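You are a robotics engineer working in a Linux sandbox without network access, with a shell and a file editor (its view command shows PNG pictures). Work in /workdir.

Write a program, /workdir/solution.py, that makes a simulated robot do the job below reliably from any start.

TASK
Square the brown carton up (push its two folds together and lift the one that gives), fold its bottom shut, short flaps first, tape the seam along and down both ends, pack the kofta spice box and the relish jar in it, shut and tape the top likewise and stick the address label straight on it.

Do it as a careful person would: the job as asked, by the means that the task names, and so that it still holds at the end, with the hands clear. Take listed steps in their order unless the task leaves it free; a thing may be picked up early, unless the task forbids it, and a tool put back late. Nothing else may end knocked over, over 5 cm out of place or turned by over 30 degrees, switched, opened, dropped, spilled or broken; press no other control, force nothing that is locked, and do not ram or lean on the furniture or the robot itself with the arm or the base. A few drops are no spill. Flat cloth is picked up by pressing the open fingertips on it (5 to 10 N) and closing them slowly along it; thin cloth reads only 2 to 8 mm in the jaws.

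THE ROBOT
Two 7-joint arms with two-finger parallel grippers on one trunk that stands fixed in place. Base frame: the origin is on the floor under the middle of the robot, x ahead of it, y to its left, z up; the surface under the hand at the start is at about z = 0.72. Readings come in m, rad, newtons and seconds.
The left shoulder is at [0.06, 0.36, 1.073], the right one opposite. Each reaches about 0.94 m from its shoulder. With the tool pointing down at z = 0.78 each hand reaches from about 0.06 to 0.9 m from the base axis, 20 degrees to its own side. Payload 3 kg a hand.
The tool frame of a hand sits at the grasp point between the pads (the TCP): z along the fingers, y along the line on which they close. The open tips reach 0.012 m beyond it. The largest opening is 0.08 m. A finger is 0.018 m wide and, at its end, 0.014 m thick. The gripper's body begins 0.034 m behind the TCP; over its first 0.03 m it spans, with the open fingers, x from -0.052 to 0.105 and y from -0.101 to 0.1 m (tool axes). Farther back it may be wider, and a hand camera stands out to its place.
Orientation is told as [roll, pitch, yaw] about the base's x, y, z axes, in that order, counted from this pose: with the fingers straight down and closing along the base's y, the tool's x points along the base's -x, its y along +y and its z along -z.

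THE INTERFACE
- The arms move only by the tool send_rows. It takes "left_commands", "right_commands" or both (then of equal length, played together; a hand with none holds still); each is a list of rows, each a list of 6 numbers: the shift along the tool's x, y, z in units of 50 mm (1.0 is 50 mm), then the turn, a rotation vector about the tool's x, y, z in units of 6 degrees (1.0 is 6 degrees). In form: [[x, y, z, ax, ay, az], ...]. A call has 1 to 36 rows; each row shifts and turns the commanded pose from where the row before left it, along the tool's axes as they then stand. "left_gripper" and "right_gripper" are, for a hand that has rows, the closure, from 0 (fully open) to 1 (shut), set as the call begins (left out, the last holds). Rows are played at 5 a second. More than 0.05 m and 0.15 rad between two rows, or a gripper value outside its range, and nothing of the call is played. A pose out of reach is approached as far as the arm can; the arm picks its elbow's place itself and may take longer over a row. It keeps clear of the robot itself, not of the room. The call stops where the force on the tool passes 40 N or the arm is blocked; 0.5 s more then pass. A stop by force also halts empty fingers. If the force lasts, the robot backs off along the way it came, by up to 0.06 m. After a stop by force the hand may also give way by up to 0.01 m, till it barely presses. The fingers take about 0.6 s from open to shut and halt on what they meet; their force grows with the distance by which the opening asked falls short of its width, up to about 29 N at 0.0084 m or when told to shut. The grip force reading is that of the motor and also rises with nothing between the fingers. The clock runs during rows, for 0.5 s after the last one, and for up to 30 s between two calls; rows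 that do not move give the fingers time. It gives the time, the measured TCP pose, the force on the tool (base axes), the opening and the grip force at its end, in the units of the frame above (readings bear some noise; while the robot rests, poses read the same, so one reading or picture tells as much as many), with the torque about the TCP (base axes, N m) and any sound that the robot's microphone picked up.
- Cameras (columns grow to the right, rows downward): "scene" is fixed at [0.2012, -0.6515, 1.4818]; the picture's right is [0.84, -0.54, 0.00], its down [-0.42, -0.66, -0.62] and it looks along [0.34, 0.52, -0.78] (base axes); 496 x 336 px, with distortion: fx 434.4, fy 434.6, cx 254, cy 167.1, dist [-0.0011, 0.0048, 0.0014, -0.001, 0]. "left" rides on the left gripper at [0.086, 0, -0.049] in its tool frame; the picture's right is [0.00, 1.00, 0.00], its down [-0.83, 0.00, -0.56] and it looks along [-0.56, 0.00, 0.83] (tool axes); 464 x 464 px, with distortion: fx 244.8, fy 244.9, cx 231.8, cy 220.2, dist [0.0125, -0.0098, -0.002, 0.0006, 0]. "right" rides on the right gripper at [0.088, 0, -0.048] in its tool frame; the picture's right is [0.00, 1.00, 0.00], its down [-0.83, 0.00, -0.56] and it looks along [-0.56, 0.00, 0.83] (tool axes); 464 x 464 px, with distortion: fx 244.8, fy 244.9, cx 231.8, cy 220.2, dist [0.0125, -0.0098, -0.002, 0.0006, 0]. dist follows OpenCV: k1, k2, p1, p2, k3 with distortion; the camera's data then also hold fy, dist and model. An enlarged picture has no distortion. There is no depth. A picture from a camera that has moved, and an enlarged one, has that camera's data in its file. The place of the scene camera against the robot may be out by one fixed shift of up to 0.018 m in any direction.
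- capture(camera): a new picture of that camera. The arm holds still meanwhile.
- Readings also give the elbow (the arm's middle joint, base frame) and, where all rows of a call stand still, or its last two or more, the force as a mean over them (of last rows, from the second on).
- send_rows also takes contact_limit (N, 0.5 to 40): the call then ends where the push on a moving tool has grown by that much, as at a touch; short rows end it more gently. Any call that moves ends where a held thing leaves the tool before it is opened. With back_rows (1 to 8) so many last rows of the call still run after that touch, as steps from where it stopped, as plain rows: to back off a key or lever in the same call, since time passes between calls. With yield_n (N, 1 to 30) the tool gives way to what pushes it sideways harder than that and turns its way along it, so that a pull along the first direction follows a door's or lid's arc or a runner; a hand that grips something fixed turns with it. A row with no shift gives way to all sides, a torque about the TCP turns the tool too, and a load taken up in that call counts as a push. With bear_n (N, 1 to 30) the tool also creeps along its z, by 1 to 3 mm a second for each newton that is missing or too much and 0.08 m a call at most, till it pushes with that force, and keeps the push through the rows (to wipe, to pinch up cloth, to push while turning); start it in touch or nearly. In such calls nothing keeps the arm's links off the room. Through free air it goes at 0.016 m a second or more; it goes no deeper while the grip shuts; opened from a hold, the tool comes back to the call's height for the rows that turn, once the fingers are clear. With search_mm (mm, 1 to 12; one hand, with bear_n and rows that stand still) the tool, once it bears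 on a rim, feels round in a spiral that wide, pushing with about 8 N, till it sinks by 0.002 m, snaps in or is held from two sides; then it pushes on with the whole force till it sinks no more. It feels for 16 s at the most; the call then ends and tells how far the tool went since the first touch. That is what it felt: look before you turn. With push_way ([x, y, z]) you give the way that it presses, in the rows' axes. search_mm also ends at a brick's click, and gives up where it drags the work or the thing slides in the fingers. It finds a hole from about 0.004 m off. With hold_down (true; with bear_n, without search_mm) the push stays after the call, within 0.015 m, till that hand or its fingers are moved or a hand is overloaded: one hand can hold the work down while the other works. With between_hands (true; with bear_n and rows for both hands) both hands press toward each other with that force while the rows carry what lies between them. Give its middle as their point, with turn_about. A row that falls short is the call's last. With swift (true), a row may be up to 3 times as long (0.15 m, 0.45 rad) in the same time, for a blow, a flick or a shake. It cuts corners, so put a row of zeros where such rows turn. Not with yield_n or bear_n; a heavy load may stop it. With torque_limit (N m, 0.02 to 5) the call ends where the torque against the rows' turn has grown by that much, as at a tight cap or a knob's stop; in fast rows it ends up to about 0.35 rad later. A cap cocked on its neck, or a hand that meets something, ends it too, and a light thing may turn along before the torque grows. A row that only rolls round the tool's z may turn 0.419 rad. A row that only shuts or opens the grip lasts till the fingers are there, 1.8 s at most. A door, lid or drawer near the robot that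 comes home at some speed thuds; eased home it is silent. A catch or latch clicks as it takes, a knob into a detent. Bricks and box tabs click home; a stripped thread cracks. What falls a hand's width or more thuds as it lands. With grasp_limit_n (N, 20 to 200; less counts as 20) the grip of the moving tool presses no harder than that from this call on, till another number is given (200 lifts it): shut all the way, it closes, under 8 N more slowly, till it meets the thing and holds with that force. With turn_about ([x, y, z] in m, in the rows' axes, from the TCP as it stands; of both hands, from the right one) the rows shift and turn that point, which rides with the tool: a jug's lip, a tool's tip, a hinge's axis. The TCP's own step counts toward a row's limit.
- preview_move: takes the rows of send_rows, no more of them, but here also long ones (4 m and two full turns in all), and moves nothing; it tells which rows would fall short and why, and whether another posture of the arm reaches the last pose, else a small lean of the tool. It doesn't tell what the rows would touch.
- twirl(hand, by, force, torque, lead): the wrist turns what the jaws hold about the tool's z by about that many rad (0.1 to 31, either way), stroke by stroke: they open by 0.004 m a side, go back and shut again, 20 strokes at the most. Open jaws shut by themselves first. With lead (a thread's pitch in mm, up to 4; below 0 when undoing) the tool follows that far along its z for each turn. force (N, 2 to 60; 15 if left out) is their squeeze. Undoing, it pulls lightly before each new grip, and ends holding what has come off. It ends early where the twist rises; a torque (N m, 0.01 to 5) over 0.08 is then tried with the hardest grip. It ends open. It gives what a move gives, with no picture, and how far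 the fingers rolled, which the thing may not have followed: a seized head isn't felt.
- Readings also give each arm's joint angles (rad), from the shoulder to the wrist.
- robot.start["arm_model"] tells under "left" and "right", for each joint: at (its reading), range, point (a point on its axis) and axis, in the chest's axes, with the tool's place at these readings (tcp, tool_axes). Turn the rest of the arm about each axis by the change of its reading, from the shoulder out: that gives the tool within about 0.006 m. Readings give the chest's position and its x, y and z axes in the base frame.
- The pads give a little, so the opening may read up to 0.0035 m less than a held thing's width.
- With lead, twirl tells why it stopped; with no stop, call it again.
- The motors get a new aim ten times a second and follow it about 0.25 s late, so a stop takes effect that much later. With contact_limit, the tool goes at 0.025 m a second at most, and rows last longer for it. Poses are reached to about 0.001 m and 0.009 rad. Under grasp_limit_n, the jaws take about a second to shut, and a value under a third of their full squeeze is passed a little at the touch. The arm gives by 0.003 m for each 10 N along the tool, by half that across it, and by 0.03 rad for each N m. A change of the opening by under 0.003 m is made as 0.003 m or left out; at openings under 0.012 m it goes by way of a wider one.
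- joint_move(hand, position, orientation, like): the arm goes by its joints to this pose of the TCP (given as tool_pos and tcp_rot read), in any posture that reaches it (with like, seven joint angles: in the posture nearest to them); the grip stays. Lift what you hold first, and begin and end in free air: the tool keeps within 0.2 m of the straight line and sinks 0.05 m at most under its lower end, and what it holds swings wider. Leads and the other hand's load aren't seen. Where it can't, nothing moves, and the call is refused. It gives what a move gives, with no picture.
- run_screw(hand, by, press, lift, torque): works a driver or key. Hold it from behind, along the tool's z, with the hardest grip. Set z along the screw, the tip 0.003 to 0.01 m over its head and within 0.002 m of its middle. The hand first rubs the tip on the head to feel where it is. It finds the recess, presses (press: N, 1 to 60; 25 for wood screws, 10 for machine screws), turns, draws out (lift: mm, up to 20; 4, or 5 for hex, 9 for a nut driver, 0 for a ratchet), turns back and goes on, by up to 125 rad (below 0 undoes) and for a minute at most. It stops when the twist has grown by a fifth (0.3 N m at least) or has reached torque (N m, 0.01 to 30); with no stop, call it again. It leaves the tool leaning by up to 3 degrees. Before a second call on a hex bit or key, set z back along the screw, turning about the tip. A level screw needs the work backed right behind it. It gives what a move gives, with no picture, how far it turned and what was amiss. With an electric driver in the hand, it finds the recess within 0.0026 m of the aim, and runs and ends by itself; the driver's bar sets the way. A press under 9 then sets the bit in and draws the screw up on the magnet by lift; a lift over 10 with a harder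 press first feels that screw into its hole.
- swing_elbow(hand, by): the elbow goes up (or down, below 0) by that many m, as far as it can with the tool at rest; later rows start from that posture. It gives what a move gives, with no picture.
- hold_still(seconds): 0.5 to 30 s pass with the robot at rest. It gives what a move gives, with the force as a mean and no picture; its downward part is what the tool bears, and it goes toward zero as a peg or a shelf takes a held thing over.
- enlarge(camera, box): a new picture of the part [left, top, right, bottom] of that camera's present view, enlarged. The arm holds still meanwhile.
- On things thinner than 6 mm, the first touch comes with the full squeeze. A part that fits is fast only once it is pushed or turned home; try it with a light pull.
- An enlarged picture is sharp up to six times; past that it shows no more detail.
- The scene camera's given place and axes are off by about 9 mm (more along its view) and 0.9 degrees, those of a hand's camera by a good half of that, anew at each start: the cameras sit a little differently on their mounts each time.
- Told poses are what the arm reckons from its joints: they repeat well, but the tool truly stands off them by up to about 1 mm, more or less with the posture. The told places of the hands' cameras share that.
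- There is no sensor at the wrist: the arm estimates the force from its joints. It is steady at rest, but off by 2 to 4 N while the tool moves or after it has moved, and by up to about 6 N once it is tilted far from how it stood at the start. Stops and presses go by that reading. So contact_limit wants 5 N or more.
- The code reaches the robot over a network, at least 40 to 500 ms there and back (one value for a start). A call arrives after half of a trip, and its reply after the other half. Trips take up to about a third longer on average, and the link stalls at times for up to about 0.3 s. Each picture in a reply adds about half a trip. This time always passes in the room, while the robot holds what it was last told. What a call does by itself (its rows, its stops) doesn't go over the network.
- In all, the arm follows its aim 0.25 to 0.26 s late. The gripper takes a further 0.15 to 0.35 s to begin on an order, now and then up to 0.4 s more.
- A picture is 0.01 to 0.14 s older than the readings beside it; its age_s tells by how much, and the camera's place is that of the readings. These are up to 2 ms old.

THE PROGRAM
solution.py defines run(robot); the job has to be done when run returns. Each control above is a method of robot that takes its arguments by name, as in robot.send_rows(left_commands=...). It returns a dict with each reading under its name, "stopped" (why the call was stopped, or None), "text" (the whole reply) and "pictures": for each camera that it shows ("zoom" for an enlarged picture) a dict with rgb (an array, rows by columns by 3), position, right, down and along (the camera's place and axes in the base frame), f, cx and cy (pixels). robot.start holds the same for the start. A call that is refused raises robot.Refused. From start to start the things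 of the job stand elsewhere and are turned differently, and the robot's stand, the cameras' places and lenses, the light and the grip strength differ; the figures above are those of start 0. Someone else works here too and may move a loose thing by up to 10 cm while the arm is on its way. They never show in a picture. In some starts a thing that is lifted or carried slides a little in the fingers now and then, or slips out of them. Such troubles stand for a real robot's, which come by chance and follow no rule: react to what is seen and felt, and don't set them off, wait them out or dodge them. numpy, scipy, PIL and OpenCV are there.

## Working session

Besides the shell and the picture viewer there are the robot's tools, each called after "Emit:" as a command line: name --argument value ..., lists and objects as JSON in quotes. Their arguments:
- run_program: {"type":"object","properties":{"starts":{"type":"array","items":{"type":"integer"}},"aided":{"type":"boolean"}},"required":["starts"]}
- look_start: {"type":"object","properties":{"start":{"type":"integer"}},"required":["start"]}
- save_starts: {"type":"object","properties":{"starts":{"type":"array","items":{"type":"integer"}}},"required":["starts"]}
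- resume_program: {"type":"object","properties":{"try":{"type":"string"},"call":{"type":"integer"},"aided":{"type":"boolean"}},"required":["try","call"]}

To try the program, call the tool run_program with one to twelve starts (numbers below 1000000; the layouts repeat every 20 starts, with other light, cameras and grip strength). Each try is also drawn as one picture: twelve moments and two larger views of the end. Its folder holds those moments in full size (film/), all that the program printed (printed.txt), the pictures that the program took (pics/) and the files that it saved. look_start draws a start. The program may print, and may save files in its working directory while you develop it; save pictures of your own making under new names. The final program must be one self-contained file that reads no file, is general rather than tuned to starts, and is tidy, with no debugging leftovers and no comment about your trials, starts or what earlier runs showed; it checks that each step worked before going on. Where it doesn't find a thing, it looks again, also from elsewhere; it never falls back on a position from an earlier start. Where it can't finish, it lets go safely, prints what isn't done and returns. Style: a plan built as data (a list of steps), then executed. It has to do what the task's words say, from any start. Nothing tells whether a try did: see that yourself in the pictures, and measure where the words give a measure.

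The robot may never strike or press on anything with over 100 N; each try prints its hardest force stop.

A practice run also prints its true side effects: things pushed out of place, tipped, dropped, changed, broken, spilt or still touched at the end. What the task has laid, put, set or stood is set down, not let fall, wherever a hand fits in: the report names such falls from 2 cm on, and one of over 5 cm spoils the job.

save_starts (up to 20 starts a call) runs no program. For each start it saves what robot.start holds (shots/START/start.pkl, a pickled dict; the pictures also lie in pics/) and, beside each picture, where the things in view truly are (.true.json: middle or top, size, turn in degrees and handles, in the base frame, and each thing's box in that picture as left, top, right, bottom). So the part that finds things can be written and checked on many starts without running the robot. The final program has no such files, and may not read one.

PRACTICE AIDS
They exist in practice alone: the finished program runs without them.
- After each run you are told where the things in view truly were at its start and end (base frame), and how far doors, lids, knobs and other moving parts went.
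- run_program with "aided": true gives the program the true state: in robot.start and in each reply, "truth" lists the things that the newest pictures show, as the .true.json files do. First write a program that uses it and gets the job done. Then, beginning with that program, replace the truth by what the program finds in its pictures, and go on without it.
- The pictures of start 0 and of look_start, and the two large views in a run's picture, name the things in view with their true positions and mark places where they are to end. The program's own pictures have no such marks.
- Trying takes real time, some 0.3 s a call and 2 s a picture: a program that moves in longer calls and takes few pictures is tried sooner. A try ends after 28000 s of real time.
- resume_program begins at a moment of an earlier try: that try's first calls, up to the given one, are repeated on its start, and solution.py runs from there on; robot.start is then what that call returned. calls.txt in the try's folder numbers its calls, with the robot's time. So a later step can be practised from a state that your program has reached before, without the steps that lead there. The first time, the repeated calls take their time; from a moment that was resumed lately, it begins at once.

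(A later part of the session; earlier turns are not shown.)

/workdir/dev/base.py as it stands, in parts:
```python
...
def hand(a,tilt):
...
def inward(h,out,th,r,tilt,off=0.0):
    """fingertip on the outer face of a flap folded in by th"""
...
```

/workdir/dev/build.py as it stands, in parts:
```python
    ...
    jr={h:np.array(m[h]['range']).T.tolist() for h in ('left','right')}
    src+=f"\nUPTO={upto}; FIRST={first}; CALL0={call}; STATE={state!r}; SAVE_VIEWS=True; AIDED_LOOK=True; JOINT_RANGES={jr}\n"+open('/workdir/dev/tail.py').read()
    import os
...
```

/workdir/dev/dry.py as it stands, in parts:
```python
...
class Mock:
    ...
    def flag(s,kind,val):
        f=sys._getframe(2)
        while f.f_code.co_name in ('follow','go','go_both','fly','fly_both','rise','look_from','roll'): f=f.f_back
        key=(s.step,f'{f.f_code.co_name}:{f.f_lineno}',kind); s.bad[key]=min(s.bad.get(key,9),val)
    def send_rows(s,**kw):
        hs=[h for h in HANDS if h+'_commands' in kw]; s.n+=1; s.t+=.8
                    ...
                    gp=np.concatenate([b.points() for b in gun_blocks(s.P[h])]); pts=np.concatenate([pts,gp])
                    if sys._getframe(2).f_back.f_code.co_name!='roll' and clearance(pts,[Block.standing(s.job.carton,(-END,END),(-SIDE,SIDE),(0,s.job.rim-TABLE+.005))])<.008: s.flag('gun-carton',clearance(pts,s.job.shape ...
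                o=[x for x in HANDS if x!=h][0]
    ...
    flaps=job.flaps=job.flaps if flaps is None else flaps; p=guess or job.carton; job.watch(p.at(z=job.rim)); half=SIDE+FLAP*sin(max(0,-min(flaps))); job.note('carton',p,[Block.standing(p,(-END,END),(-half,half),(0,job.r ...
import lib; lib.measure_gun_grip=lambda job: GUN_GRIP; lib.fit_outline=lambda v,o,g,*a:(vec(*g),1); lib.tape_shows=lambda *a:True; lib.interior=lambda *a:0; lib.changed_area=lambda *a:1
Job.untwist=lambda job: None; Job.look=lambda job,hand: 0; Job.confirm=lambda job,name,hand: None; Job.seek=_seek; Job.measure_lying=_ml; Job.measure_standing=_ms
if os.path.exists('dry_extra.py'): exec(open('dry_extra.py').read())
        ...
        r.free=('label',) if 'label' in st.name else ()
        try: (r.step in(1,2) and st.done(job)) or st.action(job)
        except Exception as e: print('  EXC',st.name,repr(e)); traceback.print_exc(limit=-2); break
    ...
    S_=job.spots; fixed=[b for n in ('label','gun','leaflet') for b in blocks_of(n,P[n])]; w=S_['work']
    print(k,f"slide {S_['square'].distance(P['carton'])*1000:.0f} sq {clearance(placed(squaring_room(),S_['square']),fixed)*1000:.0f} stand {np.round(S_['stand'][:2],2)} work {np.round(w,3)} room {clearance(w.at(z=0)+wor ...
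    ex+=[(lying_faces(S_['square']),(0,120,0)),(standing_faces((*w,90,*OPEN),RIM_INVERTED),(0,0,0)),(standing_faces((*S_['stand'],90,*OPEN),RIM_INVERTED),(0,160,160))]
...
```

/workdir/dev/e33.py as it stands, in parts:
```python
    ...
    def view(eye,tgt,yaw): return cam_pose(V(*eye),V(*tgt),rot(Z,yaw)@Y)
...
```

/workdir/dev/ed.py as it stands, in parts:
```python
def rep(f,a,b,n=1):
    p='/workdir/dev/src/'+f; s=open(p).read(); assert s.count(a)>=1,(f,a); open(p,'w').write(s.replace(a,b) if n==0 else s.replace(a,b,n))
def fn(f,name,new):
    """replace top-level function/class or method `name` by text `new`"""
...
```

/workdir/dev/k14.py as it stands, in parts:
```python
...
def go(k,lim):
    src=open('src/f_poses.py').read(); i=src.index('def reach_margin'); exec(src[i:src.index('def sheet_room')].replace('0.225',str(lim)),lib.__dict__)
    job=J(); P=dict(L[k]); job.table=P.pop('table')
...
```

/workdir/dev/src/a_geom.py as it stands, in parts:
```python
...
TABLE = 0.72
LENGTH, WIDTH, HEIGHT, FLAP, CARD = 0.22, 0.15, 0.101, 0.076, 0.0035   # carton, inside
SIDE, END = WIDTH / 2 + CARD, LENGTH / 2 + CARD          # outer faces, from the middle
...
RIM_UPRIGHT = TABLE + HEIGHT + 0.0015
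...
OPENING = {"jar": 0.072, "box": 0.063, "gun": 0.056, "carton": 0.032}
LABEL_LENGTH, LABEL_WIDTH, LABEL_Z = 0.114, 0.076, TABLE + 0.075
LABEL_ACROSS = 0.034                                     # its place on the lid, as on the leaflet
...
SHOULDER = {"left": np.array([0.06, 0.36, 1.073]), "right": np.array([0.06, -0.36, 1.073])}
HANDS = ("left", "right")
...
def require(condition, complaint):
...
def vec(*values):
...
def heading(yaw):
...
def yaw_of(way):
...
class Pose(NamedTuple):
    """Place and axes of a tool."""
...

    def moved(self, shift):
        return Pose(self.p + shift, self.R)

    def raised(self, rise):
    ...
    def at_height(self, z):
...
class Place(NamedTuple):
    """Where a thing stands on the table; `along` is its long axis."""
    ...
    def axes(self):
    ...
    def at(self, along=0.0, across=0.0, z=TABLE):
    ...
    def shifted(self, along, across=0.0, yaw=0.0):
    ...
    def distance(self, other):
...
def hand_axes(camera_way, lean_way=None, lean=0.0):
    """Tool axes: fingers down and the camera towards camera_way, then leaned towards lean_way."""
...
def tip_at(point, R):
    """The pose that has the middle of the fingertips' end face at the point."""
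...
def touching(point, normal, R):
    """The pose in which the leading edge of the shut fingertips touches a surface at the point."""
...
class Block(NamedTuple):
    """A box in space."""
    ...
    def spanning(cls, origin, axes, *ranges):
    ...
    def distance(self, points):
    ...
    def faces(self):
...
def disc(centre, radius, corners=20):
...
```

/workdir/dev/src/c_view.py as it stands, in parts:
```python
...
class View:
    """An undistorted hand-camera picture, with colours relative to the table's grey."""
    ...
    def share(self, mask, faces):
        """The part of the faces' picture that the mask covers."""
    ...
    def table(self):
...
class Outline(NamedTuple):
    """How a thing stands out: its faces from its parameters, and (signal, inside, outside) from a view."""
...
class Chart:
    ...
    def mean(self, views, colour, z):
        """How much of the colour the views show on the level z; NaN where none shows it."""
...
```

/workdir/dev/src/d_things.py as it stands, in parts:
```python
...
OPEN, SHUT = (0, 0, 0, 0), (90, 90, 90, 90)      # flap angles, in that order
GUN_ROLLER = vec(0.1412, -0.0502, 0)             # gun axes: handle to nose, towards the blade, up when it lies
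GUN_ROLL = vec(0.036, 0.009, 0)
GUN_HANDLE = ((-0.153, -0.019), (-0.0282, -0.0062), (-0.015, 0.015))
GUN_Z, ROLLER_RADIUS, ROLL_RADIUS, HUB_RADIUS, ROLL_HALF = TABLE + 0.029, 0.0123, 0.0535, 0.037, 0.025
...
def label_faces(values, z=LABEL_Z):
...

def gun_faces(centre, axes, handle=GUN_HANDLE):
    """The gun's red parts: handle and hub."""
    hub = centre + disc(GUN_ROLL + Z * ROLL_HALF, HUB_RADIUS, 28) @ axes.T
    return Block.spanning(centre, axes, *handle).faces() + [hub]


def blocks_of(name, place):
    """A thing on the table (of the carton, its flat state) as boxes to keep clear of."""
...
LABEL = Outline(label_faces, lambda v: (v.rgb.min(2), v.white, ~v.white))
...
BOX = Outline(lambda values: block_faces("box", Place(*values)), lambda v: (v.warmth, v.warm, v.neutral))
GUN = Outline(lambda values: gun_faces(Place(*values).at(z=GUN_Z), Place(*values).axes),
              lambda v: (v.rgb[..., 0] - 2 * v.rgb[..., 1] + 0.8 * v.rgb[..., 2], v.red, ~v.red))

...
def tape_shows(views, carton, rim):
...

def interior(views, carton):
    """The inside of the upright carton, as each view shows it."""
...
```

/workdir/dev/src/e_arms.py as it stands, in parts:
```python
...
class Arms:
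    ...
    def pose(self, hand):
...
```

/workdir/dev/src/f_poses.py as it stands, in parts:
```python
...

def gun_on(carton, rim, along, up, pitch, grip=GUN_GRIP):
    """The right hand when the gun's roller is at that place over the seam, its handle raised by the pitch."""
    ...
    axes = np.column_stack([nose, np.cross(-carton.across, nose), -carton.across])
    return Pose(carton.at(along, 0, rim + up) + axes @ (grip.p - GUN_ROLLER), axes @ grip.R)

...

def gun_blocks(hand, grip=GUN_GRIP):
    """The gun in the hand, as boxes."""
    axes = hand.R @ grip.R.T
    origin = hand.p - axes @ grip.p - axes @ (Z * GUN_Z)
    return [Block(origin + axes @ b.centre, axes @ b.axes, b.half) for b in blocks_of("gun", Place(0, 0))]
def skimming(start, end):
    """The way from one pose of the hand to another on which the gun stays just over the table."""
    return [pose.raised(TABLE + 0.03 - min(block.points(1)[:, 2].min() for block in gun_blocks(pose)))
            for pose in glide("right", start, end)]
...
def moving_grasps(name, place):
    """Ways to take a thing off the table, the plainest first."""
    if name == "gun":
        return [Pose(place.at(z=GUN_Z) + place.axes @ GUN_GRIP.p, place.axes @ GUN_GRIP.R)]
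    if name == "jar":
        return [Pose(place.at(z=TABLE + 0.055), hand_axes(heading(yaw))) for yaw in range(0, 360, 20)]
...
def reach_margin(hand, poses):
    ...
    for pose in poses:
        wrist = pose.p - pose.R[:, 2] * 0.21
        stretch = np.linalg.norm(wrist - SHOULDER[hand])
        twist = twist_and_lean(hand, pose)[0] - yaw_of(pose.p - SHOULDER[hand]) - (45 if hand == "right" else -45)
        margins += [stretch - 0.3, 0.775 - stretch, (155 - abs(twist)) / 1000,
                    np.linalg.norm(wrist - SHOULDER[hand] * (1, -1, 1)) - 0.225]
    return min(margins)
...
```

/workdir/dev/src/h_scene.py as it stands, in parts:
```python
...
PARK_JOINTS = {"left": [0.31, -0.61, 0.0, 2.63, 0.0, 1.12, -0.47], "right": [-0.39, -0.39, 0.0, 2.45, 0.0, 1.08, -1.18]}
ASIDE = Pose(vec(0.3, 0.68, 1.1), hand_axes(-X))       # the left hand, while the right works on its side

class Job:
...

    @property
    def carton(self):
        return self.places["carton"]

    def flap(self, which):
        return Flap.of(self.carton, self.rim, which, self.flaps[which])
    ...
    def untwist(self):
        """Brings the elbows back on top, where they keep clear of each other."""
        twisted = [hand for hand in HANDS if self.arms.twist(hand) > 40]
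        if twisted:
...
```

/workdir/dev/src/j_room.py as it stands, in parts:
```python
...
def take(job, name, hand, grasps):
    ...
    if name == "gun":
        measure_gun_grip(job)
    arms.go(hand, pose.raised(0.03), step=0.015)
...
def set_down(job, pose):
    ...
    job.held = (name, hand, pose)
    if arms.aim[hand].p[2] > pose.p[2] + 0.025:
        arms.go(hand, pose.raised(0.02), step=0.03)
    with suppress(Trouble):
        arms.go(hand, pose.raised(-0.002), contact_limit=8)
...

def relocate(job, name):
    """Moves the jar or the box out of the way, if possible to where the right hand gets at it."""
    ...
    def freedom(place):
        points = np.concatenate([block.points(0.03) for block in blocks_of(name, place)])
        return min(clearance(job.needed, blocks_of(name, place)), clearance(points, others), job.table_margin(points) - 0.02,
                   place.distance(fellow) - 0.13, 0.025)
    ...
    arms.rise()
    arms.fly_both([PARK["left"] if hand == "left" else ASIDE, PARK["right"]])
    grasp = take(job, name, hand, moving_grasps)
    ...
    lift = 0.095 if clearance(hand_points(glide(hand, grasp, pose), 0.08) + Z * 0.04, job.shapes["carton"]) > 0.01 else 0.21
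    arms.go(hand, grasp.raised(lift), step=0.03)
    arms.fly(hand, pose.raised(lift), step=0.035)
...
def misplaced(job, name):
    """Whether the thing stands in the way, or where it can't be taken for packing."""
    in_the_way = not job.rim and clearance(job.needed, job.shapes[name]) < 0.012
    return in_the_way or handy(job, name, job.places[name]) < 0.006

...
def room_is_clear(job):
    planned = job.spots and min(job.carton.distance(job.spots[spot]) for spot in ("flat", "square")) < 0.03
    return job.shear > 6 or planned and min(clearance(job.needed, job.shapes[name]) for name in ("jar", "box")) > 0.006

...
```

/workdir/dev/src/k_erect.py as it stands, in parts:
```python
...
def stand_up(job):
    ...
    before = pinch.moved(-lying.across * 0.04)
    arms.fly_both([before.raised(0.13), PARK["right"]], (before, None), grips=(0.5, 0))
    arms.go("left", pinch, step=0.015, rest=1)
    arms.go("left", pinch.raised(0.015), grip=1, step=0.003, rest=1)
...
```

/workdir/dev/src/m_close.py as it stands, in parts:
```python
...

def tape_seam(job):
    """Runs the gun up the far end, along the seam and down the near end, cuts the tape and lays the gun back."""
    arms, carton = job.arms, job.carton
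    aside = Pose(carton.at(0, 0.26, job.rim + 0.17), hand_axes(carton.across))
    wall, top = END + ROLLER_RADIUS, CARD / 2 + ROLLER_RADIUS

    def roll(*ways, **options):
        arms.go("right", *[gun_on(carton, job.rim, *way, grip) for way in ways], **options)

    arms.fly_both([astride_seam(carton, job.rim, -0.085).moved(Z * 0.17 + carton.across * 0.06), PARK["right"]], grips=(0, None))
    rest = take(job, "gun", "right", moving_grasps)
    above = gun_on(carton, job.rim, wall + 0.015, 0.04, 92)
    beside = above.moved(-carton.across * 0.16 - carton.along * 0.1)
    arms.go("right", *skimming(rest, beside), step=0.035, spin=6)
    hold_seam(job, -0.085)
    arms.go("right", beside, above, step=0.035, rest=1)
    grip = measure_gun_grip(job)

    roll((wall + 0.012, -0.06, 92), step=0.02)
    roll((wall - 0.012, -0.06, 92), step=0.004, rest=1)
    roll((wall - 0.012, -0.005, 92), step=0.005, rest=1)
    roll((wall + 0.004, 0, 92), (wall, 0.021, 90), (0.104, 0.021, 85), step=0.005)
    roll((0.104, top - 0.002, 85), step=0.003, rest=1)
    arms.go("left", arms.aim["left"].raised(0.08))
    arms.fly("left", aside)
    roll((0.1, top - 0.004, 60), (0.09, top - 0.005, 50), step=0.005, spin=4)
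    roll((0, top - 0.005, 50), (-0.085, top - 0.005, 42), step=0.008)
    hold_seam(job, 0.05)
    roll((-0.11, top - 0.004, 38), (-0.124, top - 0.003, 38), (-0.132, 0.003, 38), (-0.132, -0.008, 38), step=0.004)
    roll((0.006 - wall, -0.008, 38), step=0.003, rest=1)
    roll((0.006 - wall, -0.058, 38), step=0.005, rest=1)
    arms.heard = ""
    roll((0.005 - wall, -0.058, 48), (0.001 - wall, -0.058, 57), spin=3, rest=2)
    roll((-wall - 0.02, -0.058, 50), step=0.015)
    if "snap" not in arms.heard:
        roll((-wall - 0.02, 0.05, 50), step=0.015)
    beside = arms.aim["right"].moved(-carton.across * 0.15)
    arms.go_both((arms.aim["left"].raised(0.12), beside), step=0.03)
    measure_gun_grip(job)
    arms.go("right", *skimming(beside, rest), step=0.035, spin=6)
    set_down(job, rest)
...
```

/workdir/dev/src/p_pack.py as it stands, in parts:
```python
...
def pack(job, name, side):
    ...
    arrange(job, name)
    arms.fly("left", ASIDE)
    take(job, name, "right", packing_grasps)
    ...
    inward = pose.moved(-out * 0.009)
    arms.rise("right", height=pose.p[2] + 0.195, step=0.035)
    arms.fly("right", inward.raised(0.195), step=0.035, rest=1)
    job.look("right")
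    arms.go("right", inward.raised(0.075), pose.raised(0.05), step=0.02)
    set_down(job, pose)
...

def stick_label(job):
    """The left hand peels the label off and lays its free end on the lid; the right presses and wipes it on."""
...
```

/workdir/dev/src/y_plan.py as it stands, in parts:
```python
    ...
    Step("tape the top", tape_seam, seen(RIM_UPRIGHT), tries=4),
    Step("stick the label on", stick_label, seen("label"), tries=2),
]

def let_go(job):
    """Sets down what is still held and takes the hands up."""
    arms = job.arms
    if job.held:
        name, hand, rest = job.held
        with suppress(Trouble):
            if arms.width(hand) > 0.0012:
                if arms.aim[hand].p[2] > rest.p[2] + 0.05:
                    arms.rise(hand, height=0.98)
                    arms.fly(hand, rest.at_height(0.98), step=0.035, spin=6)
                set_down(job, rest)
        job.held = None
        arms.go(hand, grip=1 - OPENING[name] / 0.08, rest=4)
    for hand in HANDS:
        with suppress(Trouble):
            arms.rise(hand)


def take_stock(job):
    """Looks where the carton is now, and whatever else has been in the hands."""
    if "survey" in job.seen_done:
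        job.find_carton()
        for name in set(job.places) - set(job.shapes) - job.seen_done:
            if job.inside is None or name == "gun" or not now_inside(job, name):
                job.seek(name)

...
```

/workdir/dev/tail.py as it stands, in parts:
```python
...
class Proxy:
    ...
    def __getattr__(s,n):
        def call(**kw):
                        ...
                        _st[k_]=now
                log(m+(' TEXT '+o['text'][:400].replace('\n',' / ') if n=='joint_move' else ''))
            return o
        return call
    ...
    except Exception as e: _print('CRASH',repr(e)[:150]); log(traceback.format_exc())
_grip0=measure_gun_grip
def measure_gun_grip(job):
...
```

View /tmp/m.png

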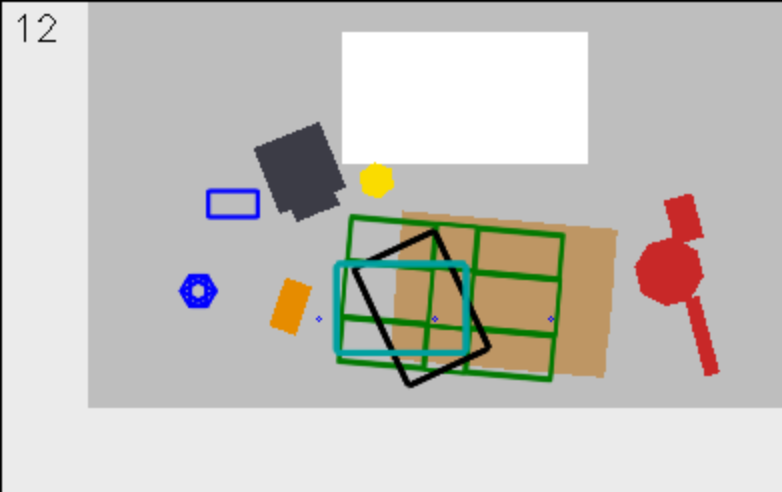

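```bash
cd /workdir/dev; cat > /tmp/e.py <<'E'
import sys; sys.path.insert(0,'/workdir/dev')
from ed import *
# --- reach
rep('f_poses.py','''        wrist = pose.p - pose.R[:, 2] * 0.21
        stretch = np.linalg.norm(wrist - SHOULDER[hand])
''','''        stretch = np.linalg.norm(pose.wrist - SHOULDER[hand])
''')
rep('f_poses.py','''np.linalg.norm(wrist - SHOULDER[hand] * (1, -1, 1)) - 0.225]''','''np.linalg.norm(pose.wrist - SHOULDER[hand] * (1, -1, 1)) - 0.195]''')
rep('a_geom.py','''    def moved(self, shift):''','''    @property
    def wrist(self):
        return self.p - self.R[:, 2] * 0.21

    def moved(self, shift):''')
rep('h_scene.py','''ASIDE = Pose(vec(0.3, 0.68, 1.1), hand_axes(-X))       # the left hand, while the right works on its side''',
'''ASIDE = {"left": Pose(vec(0.3, 0.68, 1.1), hand_axes(-X)),                   # while the other hand works on its side
         "right": Pose(vec(0.16, -0.76, 1.08), hand_axes(heading(-170)))}''')
rep('j_room.py','else ASIDE, PARK','else ASIDE["left"], PARK')
rep('p_pack.py','arms.fly("left", ASIDE)','arms.fly("left", ASIDE["left"])')
rep('k_erect.py','''    arms.fly_both([before.raised(0.13), PARK["right"]], (before, None), grips=(0.5, 0))
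''','''    idle = ASIDE if yaw_of(before.wrist - SHOULDER["right"]) > 40 else PARK       # turns the shoulder's flat side to the left wrist
    arms.fly_both([before.raised(0.13), idle["right"]], (before, None), grips=(0.5, 0))
''')
rep('h_scene.py','self.arms.twist(hand) > 40','self.arms.twist(hand) > 25')
# --- room
rep('j_room.py','''def relocate(job, name):''','''def leeway(job, blocks):
    """How far the blocks keep from the room that the carton takes until it stands."""
    return 0.05 if job.rim else clearance(job.needed, blocks)


def relocate(job, name):''')
rep('j_room.py','min(clearance(job.needed, blocks_of(name, place)), clearance','min(leeway(job, blocks_of(name, place)), clearance')
rep('j_room.py','''    in_the_way = not job.rim and clearance(job.needed, job.shapes[name]) < 0.012
    return in_the_way or handy(job, name, job.places[name]) < 0.006''','''    return leeway(job, job.shapes[name]) < 0.012 or handy(job, name, job.places[name]) < 0.006''')
rep('j_room.py','min(clearance(job.needed, job.shapes[name]) for name','min(leeway(job, job.shapes[name]) for name')
rep('j_room.py','''    if name == "gun":
        measure_gun_grip(job)
''','')
rep('j_room.py','''    if arms.aim[hand].p[2] > pose.p[2] + 0.025:
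        arms.go(hand, pose.raised(0.02), step=0.03)
''','''    if arms.aim[hand].p[2] > pose.p[2] + 0.04:
        arms.go(hand, pose.raised(0.035), step=0.03)
''')
# --- gun
rep('f_poses.py','def gun_on(carton, rim, along, up, pitch, grip=GUN_GRIP):','def gun_on(carton, rim, along, up, pitch):')
rep('f_poses.py','axes @ (grip.p - GUN_ROLLER), axes @ grip.R)','axes @ (GUN_GRIP.p - GUN_ROLLER), axes @ GUN_GRIP.R)')
rep('f_poses.py','def gun_blocks(hand, grip=GUN_GRIP):','def gun_blocks(hand):')
rep('f_poses.py','''    axes = hand.R @ grip.R.T
    origin = hand.p - axes @ grip.p - axes''','''    axes = hand.R @ GUN_GRIP.R.T
    origin = hand.p - axes @ GUN_GRIP.p - axes''')
rep('f_poses.py','pose.raised(TABLE + 0.03 - min','pose.raised(TABLE + 0.04 - min')
rep('d_things.py','''def gun_faces(centre, axes, handle=GUN_HANDLE):
    """The gun's red parts: handle and hub."""
    hub = centre + disc(GUN_ROLL + Z * ROLL_HALF, HUB_RADIUS, 28) @ axes.T
    return Block.spanning(centre, axes, *handle).faces() + [hub]
''','''def gun_faces(values):
    """The gun's red parts: handle and hub."""
    place = Place(*values)
    hub = disc(place.at(*GUN_ROLL[:2], GUN_Z + ROLL_HALF), HUB_RADIUS, 28)
    return Block.spanning(place.at(z=GUN_Z), place.axes, *GUN_HANDLE).faces() + [hub]
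''')
rep('d_things.py','''GUN = Outline(lambda values: gun_faces(Place(*values).at(z=GUN_Z), Place(*values).axes),
              lambda v:''','''GUN = Outline(gun_faces, lambda v:''')
rep('d_things.py','''def interior(views, carton):''','''def handle_in(view):
    """Width and length, in pixels, of the gun's handle in a picture from the hand that holds it."""
    red = (view.redness > 0.22) & (view.yellowness < 0.45 * view.redness)
    _, parts = cv2.connectedComponents(cv2.morphologyEx(red.astype(np.uint8), cv2.MORPH_OPEN, np.ones((5, 5), np.uint8)))
    widths = ((parts == parts[100, 232]) & red).sum(1)
    return vec(widths[20:60].mean(), (widths > 40).sum())


def interior(views, carton):''')
fn('m_close.py','measure_gun_grip','''
def lay_gun_back(job):
    """Takes the gun off the carton sideways and carries it back, low over the table."""
    arms, (_, _, rest) = job.arms, job.held
    start, carton = arms.aim["right"], job.carton
    beside = start.moved(-carton.across * max(0, 0.15 + (start.p - carton.at()) @ carton.across))
    arms.go("right", beside, *skimming(beside, rest), step=0.035, spin=6)
    set_down(job, rest)
''')
fn('m_close.py','tape_seam','''
def tape_seam(job):
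    """Runs the gun up the far end, along the seam and down the near end, cuts the tape and lays the gun back."""
    arms, carton = job.arms, job.carton
    aside = Pose(carton.at(0, 0.26, job.rim + 0.17), hand_axes(carton.across))
    wall, top = END + ROLLER_RADIUS, CARD / 2 + ROLLER_RADIUS

    def roll(*ways, **options):
        arms.go("right", *[gun_on(carton, job.rim, *way) for way in ways], **options)

    arms.fly_both([astride_seam(carton, job.rim, -0.09).moved(Z * 0.17 + carton.across * 0.06), PARK["right"]], grips=(0, None))
    rest, grasp_view = take(job, "gun", "right", moving_grasps)
    above = gun_on(carton, job.rim, wall + 0.015, 0.04, 92)
    beside = above.moved(-carton.across * 0.16 - carton.along * 0.1)
    arms.go("right", *skimming(rest, beside), step=0.035, spin=6)
    hold_seam(job, -0.09)
    arms.go("right", beside, above, step=0.035, rest=1)
    require((np.abs(handle_in(job.look("right")) - handle_in(grasp_view)) < (25, 10)).all(), "the gun has slid in the fingers")
    with suppress(Trouble):
        arms.order("swing_elbow", hand="right", by=0.1)

    roll((wall + 0.012, -0.06, 92), step=0.02)
    roll((wall - 0.012, -0.06, 92), step=0.004, rest=1)
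    roll((wall - 0.012, -0.005, 92), step=0.005, rest=1)
    roll((wall + 0.004, 0, 92), (wall, 0.021, 90), (0.102, 0.021, 85), step=0.005)
    roll((0.102, top - 0.002, 85), (0.082, top - 0.003, 85), step=0.003, rest=1)
    arms.go("left", arms.aim["left"].raised(0.08))
    arms.fly("left", aside)
    roll((0.078, top - 0.004, 60), (0.07, top - 0.005, 50), step=0.005, spin=4)
    roll((0, top - 0.005, 50), (-0.085, top - 0.005, 42), step=0.008)
    hold_seam(job, 0.05)
    roll((-0.11, top - 0.004, 40), (-0.124, top - 0.003, 40), (-0.132, 0.003, 40), (-0.132, -0.008, 40), step=0.004)
    roll((0.006 - wall, -0.008, 40), step=0.003, rest=1)
    roll((0.006 - wall, -0.058, 39), step=0.005, rest=1)
    arms.heard = ""
    roll((0.005 - wall, -0.058, 48), (0.001 - wall, -0.058, 57), spin=3, rest=2)
    roll((-wall - 0.02, -0.058, 50), step=0.015)
    if "snap" not in arms.heard:
        roll((-wall - 0.02, 0.05, 50), step=0.015)
    arms.go("left", arms.aim["left"].raised(0.12), step=0.03)
    lay_gun_back(job)
    job.note("gun", job.places["gun"])
    views = job.watch(carton.at(z=job.rim), (carton.yaw + 28, carton.yaw - 140))
    job.measure_standing(SHUT, views=views)
    require(tape_shows(views, job.carton, job.rim), "the tape doesn't lie as it should")
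    job.seen_done.add(job.rim)
''')
E
python /tmp/e.py; grep -n "take(" src/*; sed -n '/^def take/,/^def set_down/p' src/j_room.py
```

```text
src/j_room.py:62:def take(job, name, hand, grasps):
src/j_room.py:122:    grasp = take(job, name, hand, moving_grasps)
src/m_close.py:63:    rest, grasp_view = take(job, "gun", "right", moving_grasps)
src/p_pack.py:18:    take(job, name, "right", packing_grasps)
def take(job, name, hand, grasps):
    """Looks at the thing from just above, takes it and lifts it. Returns the grasp."""
    arms = job.arms
    pose, margin = best_grasp(job, name, hand, grasps(name, job.places[name]))
    require(margin > -0.008, f"the {hand} hand can't get at the {name}")
    arms.rise(hand)
    arms.fly(hand, pose.at_height(1.03), pose.raised(0.14), grip=1 - OPENING[name] / 0.08, rest=1)
    for height in (0.06, 0.0):
        job.confirm(name, hand)
        pose = min(grasps(name, job.places[name]), key=lambda other: np.abs(other.R - pose.R).sum() + 10 * np.linalg.norm(other.p - pose.p))
        touched = arms.go(hand, pose.raised(height), rest=1, **({} if height else {"contact_limit": 12}))
        require(not touched, f"the hand met something on its way down to the {name}")
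    job.held = (name, hand, pose)
    arms.go(hand, grip=1, rest=4)
    del job.shapes[name]
    require(abs(arms.width(hand) - THICKNESS[name]) < 0.007, f"the {name} is not properly between the fingers")
    arms.go(hand, pose.raised(0.03), step=0.015)
    return pose


def set_down(job, pose):
```

```bash
cd /workdir/dev; cat > /tmp/e.py <<'E'
import sys; sys.path.insert(0,'/workdir/dev')
from ed import *
rep('j_room.py','''    arms.go(hand, pose.raised(0.03), step=0.015)
    return pose''','''    return pose''')
rep('j_room.py','"""Looks at the thing from just above, takes it and lifts it. Returns the grasp."""','"""Looks at the thing from just above and shuts the fingers on it. Returns the grasp."""')
rep('j_room.py','arms.go(hand, grasp.raised(lift), step=0.03)','arms.go(hand, grasp.raised(0.008), grasp.raised(0.024), grasp.raised(lift), step=0.03)')
rep('m_close.py','''    rest, grasp_view = take(job, "gun", "right", moving_grasps)
''','''    rest = take(job, "gun", "right", moving_grasps)
    handle = handle_in(job.look("right"))
''')
rep('m_close.py','''    arms.go("right", *skimming(rest, beside), step=0.035, spin=6)
    hold''','''    arms.go("right", rest.raised(0.008), rest.raised(0.024), *skimming(rest, beside), step=0.035, spin=6)
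    hold''')
rep('m_close.py','handle_in(job.look("right")) - handle_in(grasp_view))','handle_in(job.look("right")) - handle)')
rep('p_pack.py','''    take(job, name, "right", packing_grasps)
''','''    grasp = take(job, name, "right", packing_grasps)
''')
rep('p_pack.py','''    arms.rise("right", height=pose.p[2] + 0.195, step=0.035)
    arms.fly("right", inward.raised(0.195), step=0.035, rest=1)
    job.look("right")
''','''    arms.go("right", grasp.raised(0.008), grasp.raised(0.024), grasp.raised(0.2), step=0.035)
    arms.fly("right", inward.raised(0.195), step=0.035, rest=1)
''')
rep('f_poses.py','''def gun_blocks(''','''def label_held(carton, along, up, pitch):
    """The left hand with the label's near end at that place over the lid."""
    return tip_at(carton.at(along, LABEL_ACROSS, RIM_UPRIGHT + CARD / 2 + up), pitched(carton.along, pitch))


def gun_blocks(''')
fn('p_pack.py','stick_label','''
def elbow_room(carton):
    """How far the left wrist stays from the right shoulder while it holds the label over the carton."""
    return np.linalg.norm(label_held(carton, -0.085, 0.034, 39).wrist - SHOULDER["right"])


def push_ahead(job):
    """The open left fingers push the shut carton away from the robot, into the room that the gun needed."""
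    arms, carton = job.arms, job.carton
    way = next((way for way in np.arange(0.02, 0.08, 0.01) if elbow_room(carton.shifted(way)) > 0.245), 0.08)

    def behind(along):
        return Pose(carton.at(along - END - 0.011, 0, job.rim - 0.018), hand_axes(-carton.along, lean=8))

    arms.fly_both([behind(-0.015).raised(0.12), PARK["right"]], (behind(-0.015), None), grips=(0, None))
    arms.go("left", behind(way), step=0.005, rest=1)
    arms.go("left", behind(way - 0.015))
    job.measure_standing(SHUT, carton.shifted(way))


def peel_label(job):
    """The left fingers take the label by its overhanging end and peel it off the feeder."""
    arms, label = job.arms, job.places["label"]
    arms.fly_both([tip_at(label.at(-0.1, 0, 0.98), pitched(label.along, 55)), PARK["right"]], grips=(0.55, 1), rest=1)
    label = job.seek("label", [job.look("left")], near=label)
    pinch = tip_at(label.at(0.017 - LABEL_LENGTH / 2, 0, LABEL_Z), pitched(label.along, 40))
    arms.fly("left", pinch.moved(Z * 0.1 - label.along * 0.04), pinch.moved(-label.along * 0.04), rest=1)
    job.confirm("label", "left")
    arms.go("left", pinch, step=0.015, rest=1)
    arms.go("left", grip=1, rest=4)
    arms.go("left", *[pinch.moved(Z * up - label.along * back) for back, up in ((0.005, 0.01), (0.015, 0.03), (0.03, 0.06), (0.05, 0.12))],
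            step=0.008, rest=1)
    view = job.look("left")
    require(not view.share(view.white, label_faces(label)) > 0.5, "the label is still on the feeder")
    job.seen_done.add("label peeled")


def stick_label(job):
    """The left hand lays the label's free end on the lid; the right pins it down, then presses it on all over."""
    arms, carton = job.arms, job.carton
    holding, lid = partial(label_held, carton), job.rim + CARD / 2

    def pinning(up):
        return touching(carton.at(0.022, LABEL_ACROSS - 0.004, lid + up), Z, hand_axes(heading(carton.yaw + 112), lean=-38))

    def dabbing(along, up):
        return tip_at(carton.at(along, LABEL_ACROSS, lid + up), hand_axes(-carton.along))

    arms.rise("left", height=1.0)
    arms.fly("left", holding(-0.035, 0.17, 30), holding(-0.035, 0.1, 30), step=0.03, rest=2)
    arms.go("left", *[holding(*way) for way in ((-0.035, 0.06, 30), (-0.045, 0.045, 33), (-0.051, 0.03, 36), (-0.054, 0.018, 39))],
            step=0.006, spin=3, rest=1)
    beside = pinning(0.012).moved(-carton.across * 0.12)
    arms.fly("right", beside.raised(0.12), beside, pinning(0.012))
    arms.go("right", pinning(-0.003), step=0.004, rest=1)
    arms.go("left", grip=0.9, rest=3)
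    arms.go("left", holding(-0.07, 0.026, 39), holding(-0.085, 0.034, 39), step=0.006)
    arms.go("left", holding(-0.085, 0.1, 45).moved(carton.across * 0.1))
    arms.fly("left", PARK["left"])
    arms.go("right", pinning(0.06))
    for grip in (1, 0.52):
        arms.fly("right", dabbing(0.037, 0.06), dabbing(0.037, 0.012), grip=grip, rest=2)
        arms.go("right", *[dabbing(along, up) for along in np.arange(0.037, -0.06, -0.016) for up in (0.008, -0.004, -0.004, 0.008)], step=0.013)
        arms.go("right", dabbing(-0.059, 0.06))
    views = job.measure_standing(SHUT)
    on_lid = LABEL._replace(faces=partial(label_faces, z=lid))
    values, found = fit_outline(views, on_lid, job.carton.shifted(-0.014, LABEL_ACROSS), (0.02, 0.02, 10))
    require(found > 0.4 and abs(values[2] - job.carton.yaw) < 6, "the label doesn't lie straight on the lid")
    job.seen_done.add("label")
''')
rep('y_plan.py','''    Step("stick the label on", stick_label, seen("label"), tries=2),''','''    Step("make room for labelling", push_ahead, lambda job: elbow_room(job.carton) > 0.23),
    Step("peel the label off", peel_label, seen("label peeled"), tries=4),
    Step("stick the label on", stick_label, seen("label"), tries=1),''')
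fn('y_plan.py','let_go','''
def let_go(job):
    """Sets down what is still held and takes the hands up."""
    arms = job.arms
    if job.held:
        name, hand, rest = job.held
        with suppress(Trouble):
            if arms.width(hand) > 0.0012:
                if name == "gun" and np.linalg.norm(arms.aim[hand].p - rest.p) > 0.02:
                    lay_gun_back(job)
                else:
                    if arms.aim[hand].p[2] > rest.p[2] + 0.05:
                        arms.rise(hand, height=0.98)
                        arms.fly(hand, rest.at_height(0.98), step=0.035, spin=6)
                    set_down(job, rest)
        job.held = None
        arms.go(hand, grip=1 - OPENING[name] / 0.08, rest=4)
    for hand in HANDS:
        with suppress(Trouble):
            arms.rise(hand)
    for hand in HANDS:
        with suppress(Trouble):
            arms.go(hand, arms.aim[hand].moved(Y * np.sign(SHOULDER[hand][1]) * 0.05))
            arms.rise(hand)
''')
s=open('/workdir/dev/tail.py').read()
i=s.index('_grip0=measure_gun_grip'); j=s.index('_tape0=')
s=s[:i]+'''_grip0=handle_in
def handle_in(view):
    job=_st['job']
    if TRUTH: job.arms.robot.capture(camera='scene')
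    g=TRUTH.get('red tape gun'); P=job.arms.pose('right'); r=_grip0(view)
    log('   handle',_r(r),*(('gun in hand',_r(P.R.T@(vec(*g['centre'])-P.p),1000,'.1f'),'tilt',g.get('tilt')) if g else ()))
    return r
_share0=View.share
def _share(*a):
    r=_share0(*a); log(f'   share {r:.2f}'); return r
View.share=_share
'''+s[j:]
s=s.replace("log(m+(' TEXT '+o['text'][:400].replace('\\n',' / ') if n=='joint_move' else ''))","log(m+(' TEXT '+o['text'][:150].replace('\\n',' / ') if n=='swing_elbow' else ''))")
open('/workdir/dev/tail.py','w').write(s)
s=open('/workdir/dev/dry.py').read()
s=s.replace("lib.measure_gun_grip=lambda job: GUN_GRIP","lib.handle_in=lambda v: vec(0,0)").replace("Job.look=lambda job,hand: 0","Job.look=lambda job,hand: type('V',(),dict(white=0,share=lambda *a:0))()")
s=s.replace("    def send_rows(s,**kw):","    def swing_elbow(s,**kw): return dict(s.o,stopped=None,text='')\n    def send_rows(s,**kw):").replace("(r.step in(1,2) and st.done(job))","(r.step in(1,2,18) and st.done(job))").replace("""t={r.t:.0f}s cpu""","""pushed {job.carton.distance(w)*1000:.0f} elbow {elbow_room(job.carton)*1000:.0f} t={r.t:.0f}s cpu""")
open('/workdir/dev/dry.py','w').write(s)
s=open('/workdir/dev/sm.py').read().replace("k==18","k>=18"); open('/workdir/dev/sm.py','w').write(s)
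E
python /tmp/e.py; (timeout 560 python dry.py kin 0 1 2 3 4 5 6 7 8 9 > /tmp/d0.txt 2>&1 &  timeout 560 python dry.py kin 10 11 12 13 14 15 16 17 18 19 > /tmp/d1.txt 2>&1; wait); cat /tmp/d0.txt /tmp/d1.txt | cut -c1-420
```

```text
0 slide 42 sq 12 stand [ 0.52 -0.14] work [ 0.52  -0.175 25.   ] room 21 reach 20 moves 2 pushed 0 elbow 249 t=694s cpu 12 8 order:725 gun-carton -0.077; 17 order:725 gun-carton -0.077; 19 order:725 lj6 0.000
1 slide 75 sq 16 stand [ 0.52 -0.14] work [ 0.52  -0.175 25.   ] room 32 reach 20 moves 2 pushed 0 elbow 249 t=687s cpu 10 1 order:725 l-label 0.003; 8 order:725 gun-carton -0.077; 17 order:725 gun-carton -0.077
2 slide 64 sq 13 stand [ 0.48 -0.16] work [ 0.49 -0.16 30.  ] room 25 reach 21 moves 1 pushed 20 elbow 247 t=679s cpu 13 8 order:725 gun-carton -0.077; 17 order:725 gun-carton -0.077; 19 order:725 lj5 0.015
3 slide 47 sq 12 stand [ 0.5  -0.16] work [ 0.52  -0.175 25.   ] room 21 reach 20 moves 1 pushed 0 elbow 249 t=663s cpu 13 8 order:725 gun-carton -0.077; 17 order:725 gun-carton -0.078
4 slide 101 sq 5 stand [ 0.48 -0.18] work [ 0.49 -0.19 25.  ] room 18 reach 20 moves 1 pushed 30 elbow 246 t=668s cpu 12 8 order:725 gun-carton -0.077; 17 order:725 gun-carton -0.077
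5 slide 101 sq 9 stand [ 0.52 -0.1 ] work [ 0.52 -0.1  30.  ] room 20 reach 18 moves 1 pushed 0 elbow 283 t=670s cpu 9 8 order:725 gun-carton -0.077; 17 order:725 gun-carton -0.077
6 slide 75 sq 16 stand [ 0.58 -0.06] work [ 0.55 -0.16 20.  ] room 20 reach 16 moves 1 pushed 0 elbow 287 t=664s cpu 9 8 order:725 gun-carton -0.077; 17 order:725 gun-carton -0.078
7 slide 134 sq 4 stand [ 0.46 -0.2 ] work [ 0.47  -0.235 30.   ] room 20 reach 27 moves 2 pushed 70 elbow 250 t=702s cpu 14 8 order:725 gun-carton -0.077; 9 order:725 lj5 0.000; 9 order:725 lREACHj5 -0.011; 17 order:725 gun-carton -0.077
8 slide 87 sq -5 stand [ 0.48 -0.18] work [ 0.48 -0.19 30.  ] room 14 reach 23 moves 0 pushed 50 elbow 254 t=653s cpu 9 3 order:725 l-label -0.004; 8 order:725 gun-carton -0.078; 9 order:725 lj5 0.009; 17 order:725 gun-carton -0.078
9 slide 64 sq 17 stand [ 0.56 -0.1 ] work [ 0.55 -0.16 20.  ] room 20 reach 16 moves 1 pushed 0 elbow 287 t=661s cpu 11 8 order:725 gun-carton -0.077; 17 order:725 gun-carton -0.077
10 slide 148 sq 21 stand [ 0.56 -0.12] work [ 0.54  -0.175 25.   ] room 29 reach 21 moves 2 pushed 0 elbow 266 t=686s cpu 12 8 order:725 gun-carton -0.077; 17 order:725 gun-carton -0.077
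11 slide 15 sq 2 stand [ 0.44 -0.14] work [ 0.45  -0.145 30.   ] room 2 reach -1 moves 2 pushed 50 elbow 251 t=704s cpu 13 3 order:725 rj4 0.000; 8 order:725 r-leaflet 0.005; 8 order:725 gun-carton -0.077; 9 order:725 lj5 0.017; 17 order:725 r-leaflet 0.004; 17 order:725 gun-carton -0.077
12 slide 81 sq 31 stand [ 0.52 -0.14] work [ 0.52  -0.175 25.   ] room 28 reach 20 moves 3 pushed 0 elbow 249 t=710s cpu 13 8 order:725 gun-carton -0.077; 17 order:725 gun-carton -0.077
13 slide 30 sq 15 stand [ 0.5  -0.16] work [ 0.5  -0.16 30.  ] room 22 reach 22 moves 1 pushed 0 elbow 236 t=661s cpu 10 8 order:725 gun-carton -0.077; 17 order:725 gun-carton -0.077
14 slide 148 sq 25 stand [ 0.56 -0.12] work [ 0.54  -0.175 20.   ] room 22 reach 17 moves 1 pushed 0 elbow 271 t=664s cpu 9 8 order:725 r-leaflet 0.002; 8 order:725 gun-carton -0.077; 17 order:725 r-leaflet 0.002; 17 order:725 gun-carton -0.077
15 slide 42 sq 23 stand [ 0.56 -0.1 ] work [ 0.54  -0.175 25.   ] room 27 reach 21 moves 2 pushed 0 elbow 266 t=684s cpu 10 8 order:725 gun-carton -0.077; 17 order:725 gun-carton -0.078
16 slide 30 sq 16 stand [ 0.58 -0.06] work [ 0.54  -0.115 25.   ] room 16 reach 16 moves 1 pushed 0 elbow 296 t=666s cpu 11 8 order:725 r-leaflet -0.025; 8 order:725 gun-carton -0.077; 17 order:725 r-leaflet -0.025; 17 order:725 gun-carton -0.078
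17 slide 121 sq 15 stand [ 0.48 -0.14] work [ 0.47  -0.145 30.   ] room 21 reach 18 moves 2 pushed 30 elbow 247 t=704s cpu 12 8 order:725 gun-carton -0.077; 17 order:725 gun-carton -0.078
18 slide 186 sq 12 stand [ 0.58 -0.08] work [ 0.55 -0.16 20.  ] room 18 reach 16 moves 1 pushed 0 elbow 287 t=661s cpu 12 8 order:725 gun-carton -0.077; 17 order:725 gun-carton -0.077
19 slide 76 sq 19 stand [ 0.52 -0.14] work [ 0.52  -0.175 25.   ] room 36 reach 20 moves 1 pushed 0 elbow 249 t=662s cpu 11 8 order:725 gun-carton -0.077; 17 order:725 gun-carton -0.077
```

```bash
cd /workdir/dev; sed -i "s/in ('follow','go'/in ('order','follow','go'/; s/sys._getframe(2).f_back.f_code.co_name!='roll'/sys._getframe(3).f_back.f_code.co_name!='roll'/" dry.py; (timeout 560 python dry.py kin 0 7 8 > /tmp/d0.txt 2>&1 &  sleep 3; timeout 560 python dry.py kin 11 14 16 > /tmp/d1.txt 2>&1; wait); cat /tmp/d0.txt /tmp/d1.txt | cut -c1-420; ls ../runs | grep -E "start(16|36|14|11)$"
```

```text
0 slide 42 sq 12 stand [ 0.52 -0.14] work [ 0.52  -0.175 25.   ] room 21 reach 20 moves 2 pushed 0 elbow 249 t=694s cpu 12 19 peel_label:1669 lj6 0.000
7 slide 134 sq 4 stand [ 0.46 -0.2 ] work [ 0.47  -0.235 30.   ] room 20 reach 27 moves 2 pushed 70 elbow 250 t=702s cpu 15 9 turn_over:1455 lj5 0.000; 9 turn_over:1458 lj5 0.028; 9 turn_over:1464 lj5 0.000; 9 turn_over:1464 lREACHj5 -0.011
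8 slide 87 sq -5 stand [ 0.48 -0.18] work [ 0.48 -0.19 30.  ] room 14 reach 23 moves 0 pushed 50 elbow 254 t=653s cpu 10 3 square_up:1377 l-label -0.004; 9 turn_over:1464 lj5 0.009
11 slide 15 sq 2 stand [ 0.44 -0.14] work [ 0.45  -0.145 30.   ] room 2 reach -1 moves 2 pushed 50 elbow 251 t=704s cpu 15 3 square_up:1374 rj4 0.000; 3 square_up:1380 rj4 0.000; 8 tape_seam:1533 r-leaflet 0.005; 9 turn_over:1464 lj5 0.017; 17 tape_seam:1533 r-leaflet 0.005; 17 tape_seam:1540 r-leaflet 0.004
14 slide 148 sq 25 stand [ 0.56 -0.12] work [ 0.54  -0.175 20.   ] room 22 reach 17 moves 1 pushed 0 elbow 271 t=664s cpu 10 8 take:1258 r-leaflet 0.002; 8 set_down:1271 r-leaflet 0.003; 8 set_down:1272 r-leaflet 0.003; 17 take:1258 r-leaflet 0.002; 17 set_down:1271 r-leaflet 0.003; 17 set_down:1272 r-leaflet 0.003
16 slide 30 sq 16 stand [ 0.58 -0.06] work [ 0.54  -0.115 25.   ] room 16 reach 16 moves 1 pushed 0 elbow 296 t=666s cpu 14 8 take:1258 r-leaflet -0.025; 8 tape_seam:1533 r-leaflet -0.020; 8 lay_gun_back:1515 r-leaflet -0.018; 8 set_down:1271 r-leaflet -0.023; 8 set_down:1272 r-leaflet -0.023; 17 take:1258 r-leaflet -0.025; 17 tape_seam:1533 r-leaflet -0.020; 17 lay_gun_back:1515 r-leaflet -0.018; 17 set_down:1271 r-
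067_start11
067_start14
067_start16
```

View /tmp/m.png

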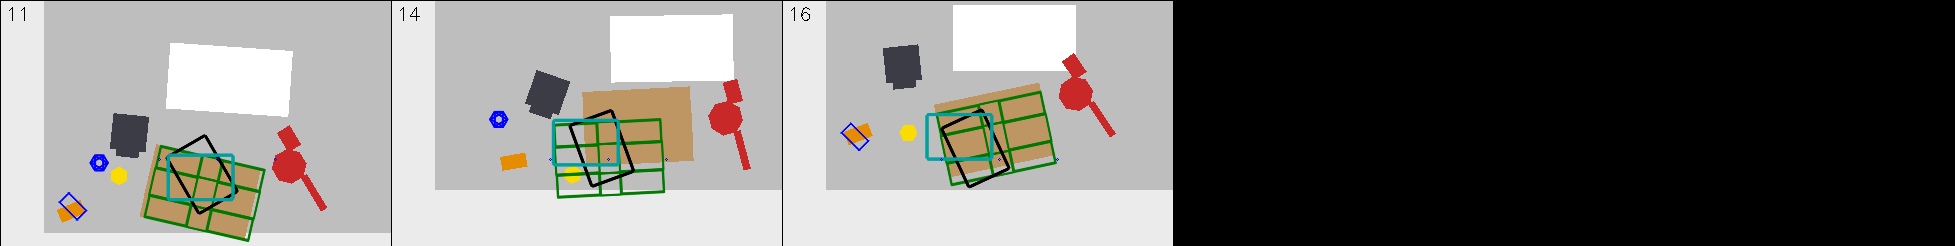

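```bash
cd /workdir/dev; python build.py
```

```text
1963 lines
```

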